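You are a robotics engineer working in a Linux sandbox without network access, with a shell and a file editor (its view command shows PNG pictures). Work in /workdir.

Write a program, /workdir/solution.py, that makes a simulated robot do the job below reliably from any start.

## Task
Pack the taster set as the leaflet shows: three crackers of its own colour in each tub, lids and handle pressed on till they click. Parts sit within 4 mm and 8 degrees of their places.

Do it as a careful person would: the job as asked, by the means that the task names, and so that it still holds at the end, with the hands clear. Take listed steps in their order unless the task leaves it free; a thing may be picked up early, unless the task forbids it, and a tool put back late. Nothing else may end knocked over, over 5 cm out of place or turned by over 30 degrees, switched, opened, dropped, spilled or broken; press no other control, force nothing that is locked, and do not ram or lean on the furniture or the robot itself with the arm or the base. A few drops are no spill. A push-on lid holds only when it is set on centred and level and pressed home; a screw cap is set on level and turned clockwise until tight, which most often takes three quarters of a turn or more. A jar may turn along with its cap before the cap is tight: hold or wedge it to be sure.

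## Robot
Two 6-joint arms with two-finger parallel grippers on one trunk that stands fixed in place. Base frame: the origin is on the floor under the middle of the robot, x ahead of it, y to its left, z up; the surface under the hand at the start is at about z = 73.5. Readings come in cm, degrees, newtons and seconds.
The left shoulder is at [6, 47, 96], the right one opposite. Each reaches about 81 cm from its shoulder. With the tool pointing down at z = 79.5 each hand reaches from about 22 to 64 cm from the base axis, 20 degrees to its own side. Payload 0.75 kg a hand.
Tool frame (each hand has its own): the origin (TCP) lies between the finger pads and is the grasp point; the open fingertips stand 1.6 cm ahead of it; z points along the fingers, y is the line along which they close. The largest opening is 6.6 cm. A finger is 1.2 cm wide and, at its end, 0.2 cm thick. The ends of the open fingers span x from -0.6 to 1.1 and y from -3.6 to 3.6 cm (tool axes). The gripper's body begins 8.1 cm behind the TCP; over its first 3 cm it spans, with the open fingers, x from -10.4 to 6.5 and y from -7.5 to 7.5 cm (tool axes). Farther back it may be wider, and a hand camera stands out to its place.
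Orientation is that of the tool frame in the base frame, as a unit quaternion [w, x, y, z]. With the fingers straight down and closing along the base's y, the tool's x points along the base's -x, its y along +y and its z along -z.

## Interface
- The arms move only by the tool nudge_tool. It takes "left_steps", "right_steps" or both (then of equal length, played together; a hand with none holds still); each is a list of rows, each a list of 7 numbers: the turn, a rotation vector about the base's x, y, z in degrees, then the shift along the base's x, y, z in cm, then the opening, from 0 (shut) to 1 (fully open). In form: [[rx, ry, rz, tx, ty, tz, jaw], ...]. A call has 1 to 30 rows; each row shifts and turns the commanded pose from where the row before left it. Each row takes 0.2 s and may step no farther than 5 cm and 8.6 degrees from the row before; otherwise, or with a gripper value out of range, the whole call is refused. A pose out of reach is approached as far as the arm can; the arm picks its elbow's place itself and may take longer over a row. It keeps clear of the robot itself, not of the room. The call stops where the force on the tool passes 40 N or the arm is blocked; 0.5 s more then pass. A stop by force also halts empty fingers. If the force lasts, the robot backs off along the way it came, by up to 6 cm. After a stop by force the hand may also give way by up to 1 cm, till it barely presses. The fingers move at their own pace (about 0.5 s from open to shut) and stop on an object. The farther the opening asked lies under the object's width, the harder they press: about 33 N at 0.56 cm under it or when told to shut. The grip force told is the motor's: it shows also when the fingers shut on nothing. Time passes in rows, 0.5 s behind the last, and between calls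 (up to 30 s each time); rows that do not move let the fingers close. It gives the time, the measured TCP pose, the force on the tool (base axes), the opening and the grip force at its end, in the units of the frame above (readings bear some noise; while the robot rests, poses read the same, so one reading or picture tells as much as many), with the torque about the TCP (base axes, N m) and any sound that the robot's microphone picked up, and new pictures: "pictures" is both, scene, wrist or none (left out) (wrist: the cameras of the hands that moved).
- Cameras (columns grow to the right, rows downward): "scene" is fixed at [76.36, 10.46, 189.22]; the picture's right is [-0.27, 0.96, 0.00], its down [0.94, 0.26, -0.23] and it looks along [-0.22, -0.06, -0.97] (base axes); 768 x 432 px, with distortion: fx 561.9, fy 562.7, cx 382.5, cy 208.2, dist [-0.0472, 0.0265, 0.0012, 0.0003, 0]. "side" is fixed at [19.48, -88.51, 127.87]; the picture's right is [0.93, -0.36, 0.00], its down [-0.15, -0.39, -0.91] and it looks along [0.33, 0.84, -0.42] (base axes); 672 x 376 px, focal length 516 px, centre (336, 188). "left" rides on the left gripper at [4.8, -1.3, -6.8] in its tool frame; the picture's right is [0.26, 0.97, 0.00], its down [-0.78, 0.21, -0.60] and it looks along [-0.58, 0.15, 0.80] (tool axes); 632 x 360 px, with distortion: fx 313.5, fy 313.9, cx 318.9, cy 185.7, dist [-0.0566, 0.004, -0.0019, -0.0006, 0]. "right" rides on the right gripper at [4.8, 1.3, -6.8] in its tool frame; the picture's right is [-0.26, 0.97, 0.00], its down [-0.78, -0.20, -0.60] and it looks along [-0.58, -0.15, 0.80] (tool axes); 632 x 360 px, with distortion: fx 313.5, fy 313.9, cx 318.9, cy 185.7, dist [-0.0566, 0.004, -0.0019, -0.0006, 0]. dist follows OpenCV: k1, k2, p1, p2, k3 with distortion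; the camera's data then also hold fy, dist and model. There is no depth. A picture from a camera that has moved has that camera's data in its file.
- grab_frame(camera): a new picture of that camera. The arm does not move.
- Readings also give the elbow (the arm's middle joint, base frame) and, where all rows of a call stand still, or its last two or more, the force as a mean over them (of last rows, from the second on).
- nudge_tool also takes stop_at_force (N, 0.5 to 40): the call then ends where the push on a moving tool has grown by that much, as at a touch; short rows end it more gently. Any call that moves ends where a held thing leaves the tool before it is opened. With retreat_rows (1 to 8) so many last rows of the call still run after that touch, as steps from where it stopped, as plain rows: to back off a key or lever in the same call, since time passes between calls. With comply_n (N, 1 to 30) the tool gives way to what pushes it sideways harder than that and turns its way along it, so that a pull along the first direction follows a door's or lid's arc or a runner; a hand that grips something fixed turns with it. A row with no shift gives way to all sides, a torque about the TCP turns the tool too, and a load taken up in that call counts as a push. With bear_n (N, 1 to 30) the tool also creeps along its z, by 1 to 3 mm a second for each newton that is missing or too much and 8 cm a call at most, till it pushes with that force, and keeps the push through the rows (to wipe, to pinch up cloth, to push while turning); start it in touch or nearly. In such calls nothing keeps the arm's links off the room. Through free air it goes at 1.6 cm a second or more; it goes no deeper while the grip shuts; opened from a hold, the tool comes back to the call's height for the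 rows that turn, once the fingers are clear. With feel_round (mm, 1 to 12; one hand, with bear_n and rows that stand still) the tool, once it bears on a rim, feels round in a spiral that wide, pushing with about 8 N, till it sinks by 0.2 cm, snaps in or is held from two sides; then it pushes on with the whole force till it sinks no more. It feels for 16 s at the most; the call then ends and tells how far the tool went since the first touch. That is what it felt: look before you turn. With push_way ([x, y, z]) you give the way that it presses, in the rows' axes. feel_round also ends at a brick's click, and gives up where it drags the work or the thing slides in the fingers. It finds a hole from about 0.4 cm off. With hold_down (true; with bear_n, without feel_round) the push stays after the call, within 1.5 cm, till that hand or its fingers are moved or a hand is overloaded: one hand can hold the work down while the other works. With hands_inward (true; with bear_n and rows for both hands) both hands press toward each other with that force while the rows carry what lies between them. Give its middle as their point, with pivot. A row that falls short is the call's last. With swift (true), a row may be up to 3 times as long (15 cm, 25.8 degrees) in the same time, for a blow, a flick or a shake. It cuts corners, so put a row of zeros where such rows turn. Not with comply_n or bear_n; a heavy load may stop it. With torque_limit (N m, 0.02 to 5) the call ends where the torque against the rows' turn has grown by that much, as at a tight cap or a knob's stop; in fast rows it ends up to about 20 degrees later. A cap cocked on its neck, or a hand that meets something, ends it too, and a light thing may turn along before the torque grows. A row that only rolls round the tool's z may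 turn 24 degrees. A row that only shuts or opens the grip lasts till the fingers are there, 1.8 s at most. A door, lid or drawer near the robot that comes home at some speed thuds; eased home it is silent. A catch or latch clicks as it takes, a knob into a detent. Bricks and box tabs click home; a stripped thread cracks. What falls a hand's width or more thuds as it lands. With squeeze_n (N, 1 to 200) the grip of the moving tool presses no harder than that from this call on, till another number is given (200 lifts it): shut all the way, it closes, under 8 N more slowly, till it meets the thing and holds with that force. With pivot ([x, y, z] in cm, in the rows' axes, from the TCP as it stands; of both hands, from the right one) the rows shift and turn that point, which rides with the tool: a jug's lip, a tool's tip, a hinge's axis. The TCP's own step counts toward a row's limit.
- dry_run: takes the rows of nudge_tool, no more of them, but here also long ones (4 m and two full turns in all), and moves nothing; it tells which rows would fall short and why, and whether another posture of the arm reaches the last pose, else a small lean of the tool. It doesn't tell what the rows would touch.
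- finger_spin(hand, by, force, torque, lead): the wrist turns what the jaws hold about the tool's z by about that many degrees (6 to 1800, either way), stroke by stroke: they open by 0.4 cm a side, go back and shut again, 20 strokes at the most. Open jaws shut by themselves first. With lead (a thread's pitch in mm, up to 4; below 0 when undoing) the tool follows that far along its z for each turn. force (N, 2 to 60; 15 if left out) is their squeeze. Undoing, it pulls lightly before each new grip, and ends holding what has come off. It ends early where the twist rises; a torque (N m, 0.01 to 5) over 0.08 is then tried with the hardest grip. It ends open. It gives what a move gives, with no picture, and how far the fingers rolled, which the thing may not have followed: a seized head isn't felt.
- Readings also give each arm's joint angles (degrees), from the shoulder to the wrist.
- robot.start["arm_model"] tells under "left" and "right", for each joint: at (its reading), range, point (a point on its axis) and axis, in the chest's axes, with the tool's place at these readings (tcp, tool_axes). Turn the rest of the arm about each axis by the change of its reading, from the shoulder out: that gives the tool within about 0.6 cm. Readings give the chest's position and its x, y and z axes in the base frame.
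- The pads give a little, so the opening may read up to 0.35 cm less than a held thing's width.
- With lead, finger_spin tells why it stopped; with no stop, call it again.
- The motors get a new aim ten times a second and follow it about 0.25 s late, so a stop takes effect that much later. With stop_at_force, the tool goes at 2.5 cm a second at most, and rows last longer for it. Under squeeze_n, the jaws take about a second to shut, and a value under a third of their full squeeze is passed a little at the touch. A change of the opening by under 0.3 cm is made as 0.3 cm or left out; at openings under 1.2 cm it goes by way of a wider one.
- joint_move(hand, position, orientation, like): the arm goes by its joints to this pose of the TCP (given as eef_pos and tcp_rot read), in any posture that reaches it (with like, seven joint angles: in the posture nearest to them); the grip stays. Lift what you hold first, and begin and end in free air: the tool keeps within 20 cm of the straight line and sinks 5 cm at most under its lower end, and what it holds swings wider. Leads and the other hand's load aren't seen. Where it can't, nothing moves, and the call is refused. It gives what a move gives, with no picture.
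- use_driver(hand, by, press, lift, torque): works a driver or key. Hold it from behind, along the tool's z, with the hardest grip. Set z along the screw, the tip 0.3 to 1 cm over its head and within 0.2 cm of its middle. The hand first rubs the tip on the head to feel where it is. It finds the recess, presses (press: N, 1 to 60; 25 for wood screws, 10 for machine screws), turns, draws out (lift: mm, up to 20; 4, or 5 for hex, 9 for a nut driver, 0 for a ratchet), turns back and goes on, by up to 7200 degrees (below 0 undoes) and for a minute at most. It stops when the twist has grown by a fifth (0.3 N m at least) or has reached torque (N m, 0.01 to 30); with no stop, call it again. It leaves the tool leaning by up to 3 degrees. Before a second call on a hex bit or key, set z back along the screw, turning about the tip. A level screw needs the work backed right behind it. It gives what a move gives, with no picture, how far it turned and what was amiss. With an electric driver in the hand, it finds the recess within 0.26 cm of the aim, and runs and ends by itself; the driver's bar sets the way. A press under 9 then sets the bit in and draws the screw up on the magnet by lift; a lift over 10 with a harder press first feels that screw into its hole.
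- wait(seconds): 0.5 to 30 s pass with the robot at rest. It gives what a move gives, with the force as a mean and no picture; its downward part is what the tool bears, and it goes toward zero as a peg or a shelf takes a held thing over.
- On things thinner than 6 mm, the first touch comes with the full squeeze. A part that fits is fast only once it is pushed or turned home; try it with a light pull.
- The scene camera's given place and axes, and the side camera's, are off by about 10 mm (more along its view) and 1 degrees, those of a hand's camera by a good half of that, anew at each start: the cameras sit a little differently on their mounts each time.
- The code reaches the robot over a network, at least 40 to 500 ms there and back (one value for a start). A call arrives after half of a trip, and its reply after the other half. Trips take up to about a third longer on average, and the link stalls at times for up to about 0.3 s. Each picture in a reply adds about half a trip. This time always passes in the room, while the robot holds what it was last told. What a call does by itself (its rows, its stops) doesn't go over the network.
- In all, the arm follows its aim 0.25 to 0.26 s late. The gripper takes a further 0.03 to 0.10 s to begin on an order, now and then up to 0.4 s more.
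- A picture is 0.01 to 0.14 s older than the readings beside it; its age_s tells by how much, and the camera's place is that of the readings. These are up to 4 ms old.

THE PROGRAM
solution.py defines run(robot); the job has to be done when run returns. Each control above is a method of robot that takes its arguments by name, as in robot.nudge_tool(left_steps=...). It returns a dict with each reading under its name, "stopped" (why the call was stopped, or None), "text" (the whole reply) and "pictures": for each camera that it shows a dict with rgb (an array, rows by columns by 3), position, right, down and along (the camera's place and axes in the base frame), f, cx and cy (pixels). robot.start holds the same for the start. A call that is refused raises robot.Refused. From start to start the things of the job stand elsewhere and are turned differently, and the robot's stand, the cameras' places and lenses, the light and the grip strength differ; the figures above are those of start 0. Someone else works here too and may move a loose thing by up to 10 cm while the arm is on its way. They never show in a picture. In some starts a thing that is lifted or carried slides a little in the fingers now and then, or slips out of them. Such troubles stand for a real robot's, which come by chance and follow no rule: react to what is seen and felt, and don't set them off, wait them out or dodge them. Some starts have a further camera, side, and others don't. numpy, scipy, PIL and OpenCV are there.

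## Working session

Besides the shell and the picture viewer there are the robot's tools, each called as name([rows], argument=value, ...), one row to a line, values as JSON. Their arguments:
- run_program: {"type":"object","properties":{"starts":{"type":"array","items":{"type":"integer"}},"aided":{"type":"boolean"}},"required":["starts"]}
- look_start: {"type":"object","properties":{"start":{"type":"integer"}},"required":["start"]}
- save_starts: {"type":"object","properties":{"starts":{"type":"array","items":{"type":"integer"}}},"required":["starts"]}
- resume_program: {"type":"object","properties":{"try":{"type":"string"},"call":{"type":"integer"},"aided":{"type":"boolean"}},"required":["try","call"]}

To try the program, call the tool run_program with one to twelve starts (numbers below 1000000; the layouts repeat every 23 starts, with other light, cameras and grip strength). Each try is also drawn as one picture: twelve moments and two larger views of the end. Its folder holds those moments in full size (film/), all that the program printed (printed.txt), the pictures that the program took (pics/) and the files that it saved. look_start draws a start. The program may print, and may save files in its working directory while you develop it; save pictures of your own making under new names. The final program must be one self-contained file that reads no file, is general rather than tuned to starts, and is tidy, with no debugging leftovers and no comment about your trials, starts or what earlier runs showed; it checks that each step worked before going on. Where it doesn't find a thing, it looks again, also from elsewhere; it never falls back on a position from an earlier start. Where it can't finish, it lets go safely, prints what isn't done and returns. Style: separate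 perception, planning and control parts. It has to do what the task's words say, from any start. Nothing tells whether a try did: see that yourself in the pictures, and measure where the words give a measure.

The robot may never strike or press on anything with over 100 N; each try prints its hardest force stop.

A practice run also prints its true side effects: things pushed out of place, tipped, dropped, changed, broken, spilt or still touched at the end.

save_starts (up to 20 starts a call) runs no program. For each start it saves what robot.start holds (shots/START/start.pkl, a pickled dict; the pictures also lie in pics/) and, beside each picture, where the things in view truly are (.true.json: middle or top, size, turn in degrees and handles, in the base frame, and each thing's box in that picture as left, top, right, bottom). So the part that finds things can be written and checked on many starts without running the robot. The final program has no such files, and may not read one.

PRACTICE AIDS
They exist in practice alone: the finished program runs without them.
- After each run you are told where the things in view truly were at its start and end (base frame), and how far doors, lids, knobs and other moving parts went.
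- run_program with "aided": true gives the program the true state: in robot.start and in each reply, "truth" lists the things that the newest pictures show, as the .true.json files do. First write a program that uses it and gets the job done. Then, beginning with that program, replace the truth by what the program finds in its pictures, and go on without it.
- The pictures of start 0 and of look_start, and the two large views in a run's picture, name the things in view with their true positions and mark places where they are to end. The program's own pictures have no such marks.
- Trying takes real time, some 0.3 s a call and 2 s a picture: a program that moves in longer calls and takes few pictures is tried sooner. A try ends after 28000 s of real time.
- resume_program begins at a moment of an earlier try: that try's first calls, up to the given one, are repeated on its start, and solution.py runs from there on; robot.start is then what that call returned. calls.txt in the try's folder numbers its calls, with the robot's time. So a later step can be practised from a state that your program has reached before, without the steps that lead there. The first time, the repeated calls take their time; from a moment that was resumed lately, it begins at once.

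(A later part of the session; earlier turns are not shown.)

run_program(starts=[819256,830001,831014,832027,833040,834053,835066,836079,837092,838105,839118,840131], aided=true)

```text
start 819256: the program ran to its end; ended at 1131 s after 551 calls; force stops 0; side effects: none; picture: runs/049_start819256/film.png
truly, at the start (base frame, cm): pink tub carrier middle [45.0, 4.0, 74.7], turned 174.0 degrees; green taster tub middle [73.1, -25.9, 77.1], turned 51.0 degrees; green wheel cracker middle [43.5, 30.1, 74.7], turned -129.0 degrees; green wheel cracker middle [50.1, 18.9, 74.7], turned 143.0 degrees; green wheel cracker middle [53.9, 36.4, 74.7], turned -85.0 degrees; orange taster tub middle [49.0, -6.8, 77.1], turned 27.0 degrees; orange wheel cracker middle [44.7, 18.7, 74.7], turned -93.0 degrees; orange wheel cracker middle [48.6, 36.0, 74.7], turned 90.0 degrees; orange wheel cracker middle [55.0, 25.3, 74.7], turned 73.0 degrees; red taster tub middle [41.2, -19.0, 77.1], turned 3.0 degrees; red wheel cracker middle [43.0, 35.1, 74.7], turned 87.0 degrees; red wheel cracker middle [49.5, 25.0, 74.7], turned -11.0 degrees; red wheel cracker middle [54.3, 30.6, 74.7], turned 176.0 degrees; green taster lid middle [41.9, -33.0, 74.1], turned -125.0 degrees; orange taster lid middle [49.6, -16.3, 74.1], turned 154.0 degrees; red taster lid middle [54.4, -30.7, 74.1], turned 67.0 degrees
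truly, at the end (base frame, cm): pink tub carrier middle [28.5, 2.9, 74.7], turned 88.0 degrees; green taster tub middle [28.2, -4.3, 77.8], turned 168.0 degrees; green wheel cracker middle [28.7, -4.4, 75.4], turned -119.0 degrees; green wheel cracker middle [27.9, -3.4, 77.6], turned 18.0 degrees; green wheel cracker middle [28.4, -5.4, 77.6], turned -172.0 degrees; orange taster tub middle [28.4, 3.0, 77.8], turned 49.0 degrees; orange wheel cracker middle [28.1, 3.4, 75.4], turned -124.0 degrees; orange wheel cracker middle [28.7, 3.8, 78.5], turned 19.0 degrees; orange wheel cracker middle [28.1, 2.5, 77.1], turned 90.0 degrees; red taster tub middle [28.8, 10.0, 77.8], turned 33.0 degrees; red wheel cracker middle [29.0, 9.1, 78.5], turned 40.0 degrees; red wheel cracker middle [28.6, 9.6, 75.4], turned -31.0 degrees; red wheel cracker middle [28.6, 10.6, 77.1], turned 127.0 degrees; green taster lid middle [28.2, -4.3, 81.2], turned -84.0 degrees; orange taster lid middle [28.4, 3.0, 81.2], turned -170.0 degrees; red taster lid middle [28.8, 10.0, 81.2], turned 109.0 degrees
[249] !! MOVED red taster lid [54.4, -30.7, 74.1] 67.0 [50.5, -27.4, 74.1] 68.0 0
[250] !! MOVED red taster lid [50.5, -27.4, 74.1] 68.0 [47.3, -24.7, 74.1] 70.0 0
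[333] DROP ('leg', 0.38) [56.88  7.11 77.31]
[334] Packing the pink handle: injected drop.
[382] DROP ('leg', 0.98) [ 47.57 -15.97  77.64]
[383] !! None thud
[383] Packing the pink handle: injected drop.
[421] Packing the pink handle: there is no way to move the pink handle.
[458] Packing the pink handle: there is no way to move the pink handle.
[495] Packing the pink handle: there is no way to move the pink handle.
[532] Packing the pink handle: there is no way to move the pink handle.
[551] Not done. Not packed: pink handle.
[551] real s 1194 cpu 94

start 830001: the program ran to its end; ended at 993 s after 494 calls; force stops 0; side effects: none; picture: runs/049_start830001/film.png
truly, at the start (base frame, cm): pink tub carrier middle [59.4, 6.0, 74.7], turned 86.0 degrees; green taster tub middle [62.2, -13.9, 77.1], turned 137.0 degrees; green wheel cracker middle [51.0, 42.8, 74.7], turned -126.0 degrees; green wheel cracker middle [58.2, 32.0, 74.7], turned 147.0 degrees; green wheel cracker middle [61.0, 49.7, 74.7], turned -81.0 degrees; orange taster tub middle [52.7, -31.6, 77.1], turned 73.0 degrees; orange wheel cracker middle [52.9, 31.5, 74.7], turned -90.0 degrees; orange wheel cracker middle [55.7, 49.0, 74.7], turned 93.0 degrees; orange wheel cracker middle [62.7, 38.6, 74.7], turned 77.0 degrees; red taster tub middle [38.0, -17.9, 77.1], turned 106.0 degrees; red wheel cracker middle [50.2, 47.8, 74.7], turned 90.0 degrees; red wheel cracker middle [57.3, 38.0, 74.7], turned -8.0 degrees; red wheel cracker middle [61.8, 43.9, 74.7], turned 179.0 degrees; green taster lid middle [72.2, -38.7, 74.1], turned -146.0 degrees; orange taster lid middle [46.1, -12.6, 74.1], turned -84.0 degrees; red taster lid middle [63.5, -26.7, 74.1],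 turned 80.0 degrees
truly, at the end (base frame, cm): pink tub carrier middle [30.6, 2.8, 74.7], turned 90.0 degrees; green taster tub middle [30.7, -4.4, 77.8], turned -169.0 degrees; green wheel cracker middle [29.6, -4.6, 77.3], turned 97.0 degrees; green wheel cracker middle [31.2, -4.3, 75.4], turned 123.0 degrees; green wheel cracker middle [31.7, -4.5, 77.6], turned -91.0 degrees; orange taster tub middle [30.7, 2.7, 77.8], turned 119.0 degrees; orange wheel cracker middle [30.9, 2.2, 77.1], turned 167.0 degrees; orange wheel cracker middle [30.8, 3.4, 78.6], turned 23.0 degrees; orange wheel cracker middle [30.3, 2.9, 75.4], turned 45.0 degrees; red taster tub middle [30.6, 9.9, 77.8], turned 140.0 degrees; red wheel cracker middle [30.6, 9.2, 77.1], turned -35.0 degrees; red wheel cracker middle [30.7, 10.4, 75.4], turned -65.0 degrees; red wheel cracker middle [30.9, 10.7, 78.5], turned 134.0 degrees; green taster lid middle [30.7, -4.4, 81.2], turned -69.0 degrees; orange taster lid middle [30.7, 2.7, 81.2], turned -61.0 degrees; red taster lid middle [30.6, 9.9, 81.2], turned 127.0 degrees
[341] DROP ('leg', 0.46) [58.87 -3.51 77.07]
[342] Packing the pink handle: injected drop.
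[414] DROP ('bar', 0.56) [36.68  4.09 83.48]
[415] !! None thud
[415] Packing the pink handle: injected drop.
[494] The taster set is packed.
[494] real s 1103 cpu 61

start 831014: the program ran to its end; ended at 1016 s after 449 calls; force stops 1, the hardest at 68 N; side effects: none; picture: runs/049_start831014/film.png
truly, at the start (base frame, cm): pink tub carrier middle [44.7, 6.6, 74.7], turned -6.0 degrees; green taster tub middle [71.8, -32.3, 77.1], turned -70.0 degrees; green wheel cracker middle [52.6, 35.9, 74.7], turned -120.0 degrees; green wheel cracker middle [60.8, 25.9, 74.7], turned 152.0 degrees; green wheel cracker middle [61.9, 43.8, 74.7], turned -76.0 degrees; orange taster tub middle [47.3, -19.2, 77.1], turned 60.0 degrees; orange wheel cracker middle [55.6, 24.8, 74.7], turned -84.0 degrees; orange wheel cracker middle [56.7, 42.5, 74.7], turned 98.0 degrees; orange wheel cracker middle [64.7, 32.9, 74.7], turned 82.0 degrees; red taster tub middle [57.4, -24.8, 77.1], turned 146.0 degrees; red wheel cracker middle [51.3, 40.8, 74.7], turned 96.0 degrees; red wheel cracker middle [59.3, 31.7, 74.7], turned -2.0 degrees; red wheel cracker middle [63.2, 38.0, 74.7], turned -175.0 degrees; green taster lid middle [57.3, -41.8, 74.1], turned -29.0 degrees; orange taster lid middle [66.6, -21.1, 74.1], turned -121.0 degrees; red taster lid middle [54.9, -6.4, 74.1], turned 90.0 degrees
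truly, at the end (base frame, cm): pink tub carrier middle [28.5, 3.2, 74.7], turned -90.0 degrees; green taster tub middle [28.4, 10.3, 77.8], turned -3.0 degrees; green wheel cracker middle [27.5, 9.8, 77.3], turned 119.0 degrees; green wheel cracker middle [28.9, 10.6, 75.4], turned 45.0 degrees; green wheel cracker middle [28.8, 11.0, 77.6], turned -60.0 degrees; orange taster tub middle [28.4, 3.1, 77.8], turned 91.0 degrees; orange wheel cracker middle [28.6, 3.1, 75.4], turned -120.0 degrees; orange wheel cracker middle [28.3, 3.7, 77.1], turned 41.0 degrees; orange wheel cracker middle [28.7, 2.3, 78.5], turned 37.0 degrees; red taster tub middle [28.4, -4.0, 77.8], turned -177.0 degrees; red wheel cracker middle [28.9, -4.1, 75.4], turned -33.0 degrees; red wheel cracker middle [27.8, -4.2, 77.1], turned -58.0 degrees; red wheel cracker middle [29.3, -3.9, 78.5], turned 120.0 degrees; green taster lid middle [28.4, 10.3, 81.2], turned 34.0 degrees; orange taster lid middle [28.4, 3.1, 81.2], turned -78.0 degrees; red taster lid middle [28.4, -4.0, 81.2], turned 113.0 degrees
[325] DROP ('leg', 0.3) [59.31 -4.69 77.39]
[326] Packing the pink handle: injected drop.
[376] !! stopped in row 1 (right hand): the force on the tool passed its limit at 68 N (the readings are from after the stop); the
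[376] Packing the pink handle: stopped in row 1 (right hand): the force on the tool passed its limit at 68 N (the readings are fro
[449] The taster set is packed.
[449] real s 1076 cpu 57

start 832027: the program ran to its end; ended at 1182 s after 487 calls; force stops 0; side effects: none; picture: runs/049_start832027/film.png
truly, at the start (base frame, cm): pink tub carrier middle [56.3, 2.2, 74.7], turned -90.0 degrees; green taster tub middle [57.0, -27.8, 77.1], turned 166.0 degrees; green wheel cracker middle [51.9, 37.4, 74.7], turned -131.0 degrees; green wheel cracker middle [58.1, 26.0, 74.7], turned 141.0 degrees; green wheel cracker middle [62.5, 43.4, 74.7], turned -87.0 degrees; orange taster tub middle [38.5, -12.7, 77.1], turned 55.0 degrees; orange wheel cracker middle [52.7, 25.9, 74.7], turned -95.0 degrees; orange wheel cracker middle [57.2, 43.1, 74.7], turned 88.0 degrees; orange wheel cracker middle [63.2, 32.2, 74.7], turned 71.0 degrees; red taster tub middle [45.0, 5.6, 77.1], turned -104.0 degrees; red wheel cracker middle [51.5, 42.5, 74.7], turned 85.0 degrees; red wheel cracker middle [57.7, 32.1, 74.7], turned -13.0 degrees; red wheel cracker middle [62.7, 37.5, 74.7], turned 174.0 degrees; green taster lid middle [59.3, -36.5, 74.1], turned -2.0 degrees; orange taster lid middle [57.2, -19.1, 74.1], turned -131.0 degrees; red taster lid middle [38.9, -22.8, 74.1], turned -151.0 degrees
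truly, at the end (base frame, cm): pink tub carrier middle [30.9, 5.8, 74.7], turned -89.0 degrees; green taster tub middle [30.8, 13.1, 77.8], turned -134.0 degrees; green wheel cracker middle [30.9, 13.7, 77.1], turned -117.0 degrees; green wheel cracker middle [31.0, 12.6, 75.4], turned 118.0 degrees; green wheel cracker middle [30.8, 12.2, 78.5], turned -99.0 degrees; orange taster tub middle [31.0, 5.8, 77.8], turned 74.0 degrees; orange wheel cracker middle [30.9, 5.8, 75.4], turned -130.0 degrees; orange wheel cracker middle [31.6, 6.4, 78.5], turned 43.0 degrees; orange wheel cracker middle [30.5, 5.4, 77.1], turned 64.0 degrees; red taster tub middle [29.6, -1.9, 78.1], turned -92.0 degrees; red wheel cracker middle [30.1, -1.9, 77.3], turned 114.0 degrees; red wheel cracker middle [31.4, -1.2, 76.6], turned -68.0 degrees; red wheel cracker middle [28.5, -2.2, 77.9], turned 119.0 degrees; green taster lid middle [30.8, 13.1, 81.2], turned 79.0 degrees; orange taster lid middle [31.0, 5.8, 81.2], turned -95.0 degrees; red taster lid middle [26.7, -2.7, 79.6], turned -96.0 degrees
[343] DROP ('leg', 0.45) [56.29 -6.43 78.03]
[344] Packing the pink handle: injected drop.
[403] DROP ('bar', 0.2) [43.71 12.46 77.6 ]
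[404] !! None thud
[404] Packing the pink handle: injected drop.
[481] Checking the set: the red lid is not to be seen.
[485] Checking the set: the red lid is not to be seen.
[487] All parts went in, but the last look does not confirm it.
[487] real s 1242 cpu 56

start 833040: the program ran to its end; ended at 1004 s after 474 calls; force stops 0; side effects: none; picture: runs/049_start833040/film.png
truly, at the start (base frame, cm): pink tub carrier middle [45.4, 13.1, 74.7], turned 174.0 degrees; green taster tub middle [43.7, -32.6, 77.1], turned 169.0 degrees; green wheel cracker middle [43.3, 36.8, 74.7], turned -114.0 degrees; green wheel cracker middle [52.6, 27.8, 74.7], turned 159.0 degrees; green wheel cracker middle [51.6, 45.6, 74.7], turned -69.0 degrees; orange taster tub middle [49.3, 1.6, 77.1], turned -83.0 degrees; orange wheel cracker middle [47.4, 26.1, 74.7], turned -78.0 degrees; orange wheel cracker middle [46.6, 43.8, 74.7], turned 105.0 degrees; orange wheel cracker middle [55.6, 35.2, 74.7], turned 89.0 degrees; red taster tub middle [56.2, -9.0, 77.1], turned 132.0 degrees; red wheel cracker middle [41.4, 41.5, 74.7], turned 102.0 degrees; red wheel cracker middle [50.4, 33.4, 74.7], turned 4.0 degrees; red wheel cracker middle [53.6, 40.1, 74.7], turned -169.0 degrees; green taster lid middle [47.1, -41.7, 74.1], turned -176.0 degrees; orange taster lid middle [54.2, -21.9, 74.1], turned 34.0 degrees; red taster lid middle [59.7, -32.1, 74.1], turned 144.0 degrees
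truly, at the end (base frame, cm): pink tub carrier middle [28.9, 2.9, 74.7], turned 90.0 degrees; green taster tub middle [27.4, -4.1, 78.1], turned -141.0 degrees; green wheel cracker middle [26.9, -4.6, 77.3], turned 82.0 degrees; green wheel cracker middle [29.0, -4.2, 76.4], turned -169.0 degrees; green wheel cracker middle [27.7, -3.4, 78.1], turned -164.0 degrees; orange taster tub middle [28.9, 2.8, 77.8], turned -110.0 degrees; orange wheel cracker middle [28.8, 3.1, 75.4], turned -119.0 degrees; orange wheel cracker middle [28.9, 2.8, 78.7], turned 47.0 degrees; orange wheel cracker middle [29.3, 2.4, 77.1], turned -163.0 degrees; red taster tub middle [28.9, 10.1, 77.8], turned 176.0 degrees; red wheel cracker middle [29.4, 9.2, 78.6], turned 42.0 degrees; red wheel cracker middle [29.1, 9.6, 75.4], turned -47.0 degrees; red wheel cracker middle [28.6, 10.8, 77.0], turned 162.0 degrees; green taster lid middle [24.6, -3.6, 80.1], turned -117.0 degrees; orange taster lid middle [28.9, 2.8, 81.2], turned 72.0 degrees; red taster lid middle [28.9, 10.1, 81.2], turned -164.0 degrees
[327] DROP ('leg', 0.32) [58.12 -5.93 77.56]
[328] Packing the pink handle: injected drop.
[388] DROP ('leg', 0.59) [45.62 -8.95 77.74]
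[389] Packing the pink handle: injected drop.
[468] Checking the set: the green lid is not to be seen.
[472] Checking the set: the green lid is not to be seen.
[474] All parts went in, but the last look does not confirm it.
[474] real s 1101 cpu 62

start 834053: the program ran to its end; ended at 1065 s after 481 calls; force stops 0; side effects: none; picture: runs/049_start834053/film.png
truly, at the start (base frame, cm): pink tub carrier middle [48.7, 8.3, 74.7], turned 22.0 degrees; green taster tub middle [48.3, -43.8, 77.1], turned -150.0 degrees; green wheel cracker middle [42.0, 39.5, 74.7], turned -150.0 degrees; green wheel cracker middle [44.3, 26.8, 74.7], turned 123.0 degrees; green wheel cracker middle [54.0, 41.8, 74.7], turned -105.0 degrees; orange taster tub middle [56.6, -6.0, 77.1], turned -130.0 degrees; orange wheel cracker middle [39.2, 28.4, 74.7], turned -113.0 degrees; orange wheel cracker middle [48.9, 43.3, 74.7], turned 69.0 degrees; orange wheel cracker middle [51.2, 31.0, 74.7], turned 53.0 degrees; red taster tub middle [56.3, -24.1, 77.1], turned 23.0 degrees; red wheel cracker middle [43.3, 44.4, 74.7], turned 66.0 degrees; red wheel cracker middle [45.9, 32.6, 74.7], turned -31.0 degrees; red wheel cracker middle [52.4, 36.2, 74.7], turned 156.0 degrees; green taster lid middle [61.9, -35.3, 74.1], turned 16.0 degrees; orange taster lid middle [73.9, -28.4, 74.1], turned -163.0 degrees; red taster lid middle [66.9, -17.8, 74.1], turned -145.0 degrees
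truly, at the end (base frame, cm): pink tub carrier middle [28.8, 2.8, 74.7], turned -90.0 degrees; green taster tub middle [28.7, 9.9, 77.8], turned -86.0 degrees; green wheel cracker middle [29.3, 9.8, 77.1], turned 100.0 degrees; green wheel cracker middle [28.4, 9.9, 75.4], turned 104.0 degrees; green wheel cracker middle [27.8, 10.1, 78.5], turned -153.0 degrees; orange taster tub middle [28.7, 2.7, 77.8], turned -91.0 degrees; orange wheel cracker middle [28.8, 3.2, 75.7], turned -149.0 degrees; orange wheel cracker middle [28.3, 2.2, 78.8], turned 4.0 degrees; orange wheel cracker middle [28.4, 2.2, 77.0], turned 61.0 degrees; red taster tub middle [28.7, -4.3, 77.8], turned 64.0 degrees; red wheel cracker middle [28.7, -5.2, 78.6], turned 5.0 degrees; red wheel cracker middle [28.6, -4.3, 75.4], turned -73.0 degrees; red wheel cracker middle [28.7, -3.7, 77.1], turned 127.0 degrees; green taster lid middle [28.7, 9.9, 81.2], turned 73.0 degrees; orange taster lid middle [28.7, 2.7, 81.2], turned -57.0 degrees; red taster lid middle [28.7, -4.3, 81.2], turned -72.0 degrees
[339] DROP ('leg', 0.07) [65.17 -0.8  77.92]
[340] Packing the pink handle: injected drop.
[403] DROP ('leg', 0.69) [44.66  8.68 77.71]
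[404] Packing the pink handle: injected drop.
[481] The taster set is packed.
[481] real s 1120 cpu 62

start 835066: the program ran to its end; ended at 978 s after 485 calls; force stops 0; side effects: none; picture: runs/049_start835066/film.png
truly, at the start (base frame, cm): pink tub carrier middle [41.2, -6.8, 74.7], turned -176.0 degrees; green taster tub middle [64.3, -12.2, 77.1], turned 146.0 degrees; green wheel cracker middle [50.6, 39.3, 74.7], turned -122.0 degrees; green wheel cracker middle [58.5, 29.0, 74.7], turned 151.0 degrees; green wheel cracker middle [60.1, 46.9, 74.7], turned -77.0 degrees; orange taster tub middle [52.1, -41.0, 77.1], turned 174.0 degrees; orange wheel cracker middle [53.2, 28.1, 74.7], turned -86.0 degrees; orange wheel cracker middle [54.9, 45.7, 74.7], turned 97.0 degrees; orange wheel cracker middle [62.6, 35.9, 74.7], turned 81.0 degrees; red taster tub middle [48.1, 13.7, 77.1], turned 129.0 degrees; red wheel cracker middle [49.4, 44.2, 74.7], turned 94.0 degrees; red wheel cracker middle [57.2, 34.9, 74.7], turned -4.0 degrees; red wheel cracker middle [61.3, 41.1, 74.7], turned -177.0 degrees; green taster lid middle [73.2, -22.8, 74.1], turned 39.0 degrees; orange taster lid middle [53.4, -24.4, 74.1], turned 169.0 degrees; red taster lid middle [67.7, -33.1, 74.1], turned -24.0 degrees
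truly, at the end (base frame, cm): pink tub carrier middle [29.2, 2.5, 74.7], turned -90.0 degrees; green taster tub middle [29.3, 9.7, 77.8], turned -165.0 degrees; green wheel cracker middle [29.8, 9.5, 75.4], turned 102.0 degrees; green wheel cracker middle [28.4, 10.1, 77.3], turned -145.0 degrees; green wheel cracker middle [30.1, 9.2, 77.6], turned -116.0 degrees; orange taster tub middle [29.2, 2.5, 77.8], turned -129.0 degrees; orange wheel cracker middle [29.2, 2.2, 78.7], turned -126.0 degrees; orange wheel cracker middle [29.3, 2.0, 75.4], turned -15.0 degrees; orange wheel cracker middle [28.9, 2.9, 77.1], turned 54.0 degrees; red taster tub middle [29.1, -4.6, 77.8], turned 99.0 degrees; red wheel cracker middle [29.1, -4.0, 75.7], turned 28.0 degrees; red wheel cracker middle [28.6, -3.9, 78.6], turned -61.0 degrees; red wheel cracker middle [29.3, -5.2, 77.0], turned 95.0 degrees; green taster lid middle [29.3, 9.7, 81.2], turned 147.0 degrees; orange taster lid middle [29.2, 2.5, 81.2], turned -151.0 degrees; red taster lid middle [29.1, -4.6, 81.2], turned 26.0 degrees
[329] DROP ('leg', 0.35) [52.65  1.65 77.85]
[330] Packing the pink handle: injected drop.
[405] DROP ('bar', 0.2) [42.05 15.87 77.21]
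[406] Packing the pink handle: injected drop.
[485] The taster set is packed.
[485] real s 1090 cpu 63

start 836079: the program ran to its end; ended at 1264 s after 568 calls; force stops 0; side effects: none; picture: runs/049_start836079/film.png
truly, at the start (base frame, cm): pink tub carrier middle [55.1, 8.9, 74.7], turned -87.0 degrees; green taster tub middle [62.5, -23.9, 77.1], turned 62.0 degrees; green wheel cracker middle [49.4, 42.1, 74.7], turned -141.0 degrees; green wheel cracker middle [53.6, 29.8, 74.7], turned 131.0 degrees; green wheel cracker middle [60.9, 46.1, 74.7], turned -97.0 degrees; orange taster tub middle [74.2, -38.9, 77.1], turned 146.0 degrees; orange wheel cracker middle [48.3, 30.6, 74.7], turned -105.0 degrees; orange wheel cracker middle [55.6, 46.8, 74.7], turned 78.0 degrees; orange wheel cracker middle [59.7, 34.9, 74.7], turned 61.0 degrees; red taster tub middle [48.4, -12.8, 77.1], turned -56.0 degrees; red wheel cracker middle [50.0, 47.1, 74.7], turned 75.0 degrees; red wheel cracker middle [54.2, 35.8, 74.7], turned -23.0 degrees; red wheel cracker middle [60.1, 40.3, 74.7], turned 164.0 degrees; green taster lid middle [63.7, -39.0, 74.1], turned 14.0 degrees; orange taster lid middle [41.8, 7.9, 74.1], turned 36.0 degrees; red taster lid middle [34.9, -27.7, 74.1], turned -167.0 degrees
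truly, at the end (base frame, cm): pink tub carrier middle [29.0, 2.6, 74.7], turned -88.0 degrees; green taster tub middle [28.9, 9.7, 77.8], turned 121.0 degrees; green wheel cracker middle [28.6, 9.4, 77.1], turned -171.0 degrees; green wheel cracker middle [29.4, 9.6, 75.4], turned 100.0 degrees; orange taster tub middle [29.1, 2.6, 77.8], turned -118.0 degrees; orange wheel cracker middle [29.1, 2.1, 75.4], turned -145.0 degrees; orange wheel cracker middle [28.8, 3.6, 77.3], turned 18.0 degrees; red taster tub middle [29.3, -4.5, 77.8], turned -35.0 degrees; red wheel cracker middle [29.1, -4.4, 77.1], turned 52.0 degrees; red wheel cracker middle [29.4, -5.0, 75.4], turned -79.0 degrees; green taster lid middle [28.9, 9.7, 81.2], turned 74.0 degrees; orange taster lid middle [29.1, 2.6, 81.2], turned 19.0 degrees; red taster lid middle [29.3, -4.5, 81.2], turned -140.0 degrees; pink carrier handle middle [29.0, 2.6, 80.3], turned -88.0 degrees; white wheel cracker middle [48.5, 36.1, 74.7], turned 37.0 degrees; cracker dish middle [54.5, 38.4, 74.2], turned -97.0 degrees
[332] DROP ('leg', 0.27) [60.95  1.68 77.89]
[333] Packing the pink handle: injected drop.
[399] !! SLID pink handle [-0.34 -0.03  0.88  2.53 -0.    1.05]
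[407] DROP ('bar', 1) [28.84  2.55 77.78]
[408] Packing the pink handle: injected drop.
[444] Packing the pink handle: the handle is not to be seen.
[479] Packing the pink handle: the handle is not to be seen.
[514] Packing the pink handle: the handle is not to be seen.
[549] Packing the pink handle: the handle is not to be seen.
[568] Not done. Not packed: pink handle.
[568] real s 1277 cpu 83

start 837092: the program ran to its end; ended at 1162 s after 576 calls; force stops 0; side effects: none; picture: runs/049_start837092/film.png
truly, at the start (base frame, cm): pink tub carrier middle [58.0, -0.4, 74.7], turned -90.0 degrees; green taster tub middle [38.3, -26.1, 77.1], turned -18.0 degrees; green wheel cracker middle [51.1, 41.7, 74.7], turned -162.0 degrees; green wheel cracker middle [50.7, 28.8, 74.7], turned 111.0 degrees; green wheel cracker middle [63.3, 41.5, 74.7], turned -117.0 degrees; orange taster tub middle [57.6, -19.0, 77.1], turned 8.0 degrees; orange wheel cracker middle [46.0, 31.5, 74.7], turned -126.0 degrees; orange wheel cracker middle [58.6, 44.0, 74.7], turned 57.0 degrees; orange wheel cracker middle [58.2, 31.5, 74.7], turned 41.0 degrees; red taster tub middle [44.8, -1.8, 77.1], turned -71.0 degrees; red wheel cracker middle [53.4, 46.3, 74.7], turned 54.0 degrees; red wheel cracker middle [53.4, 34.2, 74.7], turned -44.0 degrees; red wheel cracker middle [60.5, 36.3, 74.7], turned 143.0 degrees; green taster lid middle [38.0, -15.1, 74.1], turned 120.0 degrees; orange taster lid middle [55.6, -46.6, 74.1], turned 37.0 degrees; red taster lid middle [58.8, -29.3, 74.1], turned 137.0 degrees
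truly, at the end (base frame, cm): pink tub carrier middle [30.7, 2.5, 74.7], turned -103.0 degrees; green taster tub middle [32.3, 9.4, 77.8], turned -19.0 degrees; green wheel cracker middle [33.1, 9.4, 76.0], turned 73.0 degrees; green wheel cracker middle [31.5, 9.8, 76.0], turned -107.0 degrees; green wheel cracker middle [32.1, 8.8, 78.2], turned -138.0 degrees; orange taster tub middle [30.7, 2.4, 77.8], turned 45.0 degrees; orange wheel cracker middle [30.3, 2.1, 75.4], turned -116.0 degrees; orange wheel cracker middle [30.0, 1.8, 77.6], turned -97.0 degrees; orange wheel cracker middle [31.5, 3.1, 77.3], turned -49.0 degrees; red taster tub middle [29.2, -4.5, 77.8], turned -59.0 degrees; red wheel cracker middle [29.5, -5.4, 77.4], turned 7.0 degrees; red wheel cracker middle [28.8, -4.1, 75.4], turned -168.0 degrees; red wheel cracker middle [28.7, -3.7, 77.6], turned 15.0 degrees; green taster lid middle [32.3, 9.4, 81.2], turned 103.0 degrees; orange taster lid middle [30.7, 2.4, 81.2], turned 100.0 degrees; red taster lid middle [29.2, -4.5, 81.2], turned -180.0 degrees
[341] DROP ('leg', 0.42) [55.97 -6.53 77.28]
[342] Packing the pink handle: injected drop.
[416] DROP ('bar', 0.81) [30.74  2.74 83.76]
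[417] Packing the pink handle: injected drop.
[452] Packing the pink handle: the handle is not to be seen.
[487] Packing the pink handle: the handle is not to be seen.
[522] Packing the pink handle: the handle is not to be seen.
[557] Packing the pink handle: the handle is not to be seen.
[576] Not done. Not packed: pink handle.
[576] real s 1242 cpu 81

start 838105: the program ran to its end; ended at 1217 s after 561 calls; force stops 0; side effects: none; picture: runs/049_start838105/film.png
truly, at the start (base frame, cm): pink tub carrier middle [40.5, -1.8, 74.7], turned -165.0 degrees; green taster tub middle [33.6, -15.5, 77.1], turned 43.0 degrees; green wheel cracker middle [40.0, 30.1, 74.7], turned -120.0 degrees; green wheel cracker middle [48.3, 20.2, 74.7], turned 152.0 degrees; green wheel cracker middle [49.3, 38.0, 74.7], turned -76.0 degrees; orange taster tub middle [57.3, -26.7, 77.1], turned -145.0 degrees; orange wheel cracker middle [43.0, 19.1, 74.7], turned -84.0 degrees; orange wheel cracker middle [44.1, 36.7, 74.7], turned 99.0 degrees; orange wheel cracker middle [52.1, 27.2, 74.7], turned 82.0 degrees; red taster tub middle [47.8, -21.3, 77.1], turned -174.0 degrees; red wheel cracker middle [38.7, 35.1, 74.7], turned 96.0 degrees; red wheel cracker middle [46.7, 26.0, 74.7], turned -2.0 degrees; red wheel cracker middle [50.6, 32.3, 74.7], turned -175.0 degrees; green taster lid middle [59.8, -35.7, 74.1], turned -107.0 degrees; orange taster lid middle [48.1, -38.8, 74.1], turned 133.0 degrees; red taster lid middle [69.5, -25.9, 74.1], turned -3.0 degrees
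truly, at the end (base frame, cm): pink tub carrier middle [27.4, 3.2, 74.7], turned -90.0 degrees; green taster tub middle [27.4, 10.5, 77.8], turned 64.0 degrees; green wheel cracker middle [26.9, 9.6, 77.3], turned -165.0 degrees; green wheel cracker middle [27.7, 10.9, 75.4], turned 129.0 degrees; green wheel cracker middle [28.0, 11.1, 77.6], turned 151.0 degrees; orange taster tub middle [27.4, 3.1, 77.8], turned -102.0 degrees; orange wheel cracker middle [27.8, 2.8, 75.4], turned -108.0 degrees; orange wheel cracker middle [27.8, 2.4, 78.5], turned 44.0 degrees; orange wheel cracker middle [27.1, 3.6, 77.1], turned -37.0 degrees; red taster tub middle [27.3, -3.9, 77.8], turned -140.0 degrees; red wheel cracker middle [28.0, -3.3, 77.6], turned 135.0 degrees; red wheel cracker middle [27.5, -3.5, 75.4], turned -51.0 degrees; red wheel cracker middle [26.5, -4.6, 77.3], turned -54.0 degrees; green taster lid middle [27.4, 10.5, 81.2], turned -50.0 degrees; orange taster lid middle [27.4, 3.1, 81.2], turned -171.0 degrees; red taster lid middle [27.3, -3.9, 81.2], turned 54.0 degrees
[325] DROP ('leg', 0.44) [55.24  2.94 78.  ]
[326] Packing the pink handle: injected drop.
[401] DROP ('bar', 0.88) [27.05  3.13 83.8 ]
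[402] Packing the pink handle: injected drop.
[437] Packing the pink handle: the handle is not to be seen.
[472] Packing the pink handle: the handle is not to be seen.
[507] Packing the pink handle: the handle is not to be seen.
[542] Packing the pink handle: the handle is not to be seen.
[561] Not done. Not packed: pink handle.
[561] real s 1270 cpu 83

start 839118: the program ran to its end; ended at 1076 s after 513 calls; force stops 0; side effects: none; picture: runs/049_start839118/film.png
truly, at the start (base frame, cm): pink tub carrier middle [55.6, 0.8, 74.7], turned -96.0 degrees; green taster tub middle [35.8, 3.0, 77.1], turned 21.0 degrees; green wheel cracker middle [42.4, 39.6, 74.7], turned -130.0 degrees; green wheel cracker middle [48.7, 28.3, 74.7], turned 142.0 degrees; green wheel cracker middle [52.9, 45.7, 74.7], turned -86.0 degrees; orange taster tub middle [67.2, -29.8, 77.1], turned -76.0 degrees; orange wheel cracker middle [43.4, 28.2, 74.7], turned -94.0 degrees; orange wheel cracker middle [47.6, 45.4, 74.7], turned 88.0 degrees; orange wheel cracker middle [53.8, 34.6, 74.7], turned 72.0 degrees; red taster tub middle [43.2, -5.6, 77.1], turned -10.0 degrees; red wheel cracker middle [42.0, 44.7, 74.7], turned 85.0 degrees; red wheel cracker middle [48.3, 34.4, 74.7], turned -12.0 degrees; red wheel cracker middle [53.2, 39.9, 74.7], turned 175.0 degrees; green taster lid middle [40.0, -18.7, 74.1], turned 119.0 degrees; orange taster lid middle [37.0, -33.0, 74.1], turned 58.0 degrees; red taster lid middle [53.0, -18.6, 74.1], turned 156.0 degrees
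truly, at the end (base frame, cm): pink tub carrier middle [27.2, 0.2, 74.7], turned -78.0 degrees; green taster tub middle [25.7, 7.1, 77.8], turned 37.0 degrees; green wheel cracker middle [25.2, 7.2, 75.4], turned -119.0 degrees; green wheel cracker middle [26.7, 7.1, 77.5], turned 81.0 degrees; green wheel cracker middle [24.8, 7.1, 77.6], turned -133.0 degrees; orange taster tub middle [27.1, 0.3, 77.8], turned -2.0 degrees; orange wheel cracker middle [27.0, 0.1, 75.4], turned -135.0 degrees; orange wheel cracker middle [26.9, -0.6, 78.5], turned 2.0 degrees; orange wheel cracker middle [27.3, 0.9, 77.1], turned 49.0 degrees; red taster tub middle [28.7, -6.7, 77.8], turned 3.0 degrees; red wheel cracker middle [29.1, -7.5, 78.5], turned 28.0 degrees; red wheel cracker middle [29.0, -7.2, 75.4], turned -83.0 degrees; red wheel cracker middle [28.2, -6.1, 77.0], turned -31.0 degrees; green taster lid middle [25.7, 7.1, 81.2], turned 138.0 degrees; orange taster lid middle [27.1, 0.3, 81.2], turned 100.0 degrees; red taster lid middle [28.7, -6.7, 81.2], turned -175.0 degrees
[315] DROP ('leg', 0.03) [66.85  0.77 78.09]
[316] Packing the pink handle: injected drop.
[353] DROP ('bar', 0.8) [27.07  0.05 83.57]
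[354] Packing the pink handle: injected drop.
[389] Packing the pink handle: the handle is not to be seen.
[424] Packing the pink handle: the handle is not to be seen.
[459] Packing the pink handle: the handle is not to be seen.
[494] Packing the pink handle: the handle is not to be seen.
[513] Not done. Not packed: pink handle.
[513] real s 1141 cpu 68

start 840131: the program ran to its end; ended at 1121 s after 467 calls; force stops 0; side effects: none; picture: runs/049_start840131/film.png
truly, at the start (base frame, cm): pink tub carrier middle [48.5, 3.4, 74.7], turned 31.0 degrees; green taster tub middle [63.9, -37.6, 77.1], turned -165.0 degrees; green wheel cracker middle [44.8, 37.4, 74.7], turned -161.0 degrees; green wheel cracker middle [44.7, 24.5, 74.7], turned 112.0 degrees; green wheel cracker middle [57.0, 37.4, 74.7], turned -116.0 degrees; orange taster tub middle [39.2, -21.4, 77.1], turned -111.0 degrees; orange wheel cracker middle [40.0, 27.0, 74.7], turned -124.0 degrees; orange wheel cracker middle [52.3, 39.8, 74.7], turned 58.0 degrees; orange wheel cracker middle [52.2, 27.3, 74.7], turned 42.0 degrees; red taster tub middle [75.2, -35.9, 77.1], turned -24.0 degrees; red wheel cracker middle [47.0, 42.0, 74.7], turned 55.0 degrees; red wheel cracker middle [47.3, 29.9, 74.7], turned -42.0 degrees; red wheel cracker middle [54.4, 32.2, 74.7], turned 145.0 degrees; green taster lid middle [48.4, -12.9, 74.1], turned -35.0 degrees; orange taster lid middle [53.0, -30.7, 74.1], turned -107.0 degrees; red taster lid middle [65.0, -18.6, 74.1], turned 80.0 degrees
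truly, at the end (base frame, cm): pink tub carrier middle [28.3, 2.8, 74.7], turned -91.0 degrees; green taster tub middle [28.3, 9.9, 77.8], turned -107.0 degrees; green wheel cracker middle [29.0, 10.4, 77.0], turned 108.0 degrees; green wheel cracker middle [27.9, 9.7, 75.4], turned -175.0 degrees; green wheel cracker middle [27.5, 9.3, 78.4], turned 168.0 degrees; orange taster tub middle [28.3, 2.7, 77.8], turned -79.0 degrees; orange wheel cracker middle [28.8, 2.9, 75.4], turned -123.0 degrees; orange wheel cracker middle [28.9, 2.8, 78.7], turned 9.0 degrees; orange wheel cracker middle [27.7, 2.5, 77.1], turned -175.0 degrees; red taster tub middle [28.3, -4.4, 77.8], turned 102.0 degrees; red wheel cracker middle [27.4, -4.6, 77.6], turned -59.0 degrees; red wheel cracker middle [27.8, -4.4, 75.4], turned -57.0 degrees; red wheel cracker middle [29.2, -4.0, 77.3], turned 114.0 degrees; green taster lid middle [28.3, 9.9, 81.2], turned -9.0 degrees; orange taster lid middle [28.3, 2.7, 81.2], turned -60.0 degrees; red taster lid middle [28.3, -4.4, 81.2], turned 140.0 degrees
[323] DROP ('leg', 0.16) [62.5  -1.12 77.79]
[324] Packing the pink handle: injected drop.
[388] DROP ('leg', 0.81) [45.18 15.28 77.78]
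[389] Packing the pink handle: injected drop.
[467] The taster set is packed.
[467] real s 1198 cpu 64
```

```bash
cd /workdir && ls && ls src dev && wc -l src/* && ls runs | tail -20
```

```text
__pycache__
dev
final_042.py
pics
runs
shots
solution.py
src
src_042
src_old1
src_old2
src_old3
src_old4
src_old5
src_old6
src_old7
src_old8
start0
v
dev:
askew.py
base.py
c1.py
c2.py
c3.py
c4.py
c5.py
c6.py
car.json
carba.py
carfit.py
col.py
cp.py
d1.py
d2.py
d3.py
d4.py
d5.py
d6.py
d7.py
d8.py
e1.py
e2.py
e3.py
e4.py
e5.py
e6.py
ed.py
errfit.py
fing.pkl
fing.py
fr2.py
fr3.py
fr4.py
fric.py
fv.py
gba.pkl
gba.py
gba2.pkl
gba2.py
gba3.py
harness.py
ho.py
hook14.py
job.py
kin.py
kp.py
lg.py
m11.pkl
mk.py
mkset.py
mont.py
nv.py
pf.py
plot.py
poses.pkl
rp.py
set_lid.pkl
set_tub.pkl
show.py
sv.py
t1.py
t10.py
t11.py
t12.py
t13.py
t14.py
t15.py
t16.py
t2.py
t3.py
t4.py
t40.py
t41.py
t5.py
t6.py
t7.py
t8.py
t9.py
tr.py
tub_err.pkl
u1.py
u10.py
u2.py
u3.py
u4.py
u5.py
u6.py
u7.py
u8.py
u9.py
vis.py
x1.py
x10.py
x11.py
x12.py
x13.py
x14.py
x15.py
x15_body.py
x2.py
x3.py
x4.py
x5.py
x6.py
x7.py
x8.py
x9.py
xbase.py
y1.py
y2.py
y3.py
y4.py

src:
10_geometry.py
20_perception.py
30_planning.py
40_control.py
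50_job.py
   261 src/10_geometry.py
   858 src/20_perception.py
   475 src/30_planning.py
   214 src/40_control.py
   539 src/50_job.py
  2347 total
043_start820269
043_start821282
044_start819256
045_start819256
046_start814191
046_start821282
047_start814191
048_start814191
049_start819256
049_start830001
049_start831014
049_start832027
049_start833040
049_start834053
049_start835066
049_start836079
049_start837092
049_start838105
049_start839118
049_start840131
```

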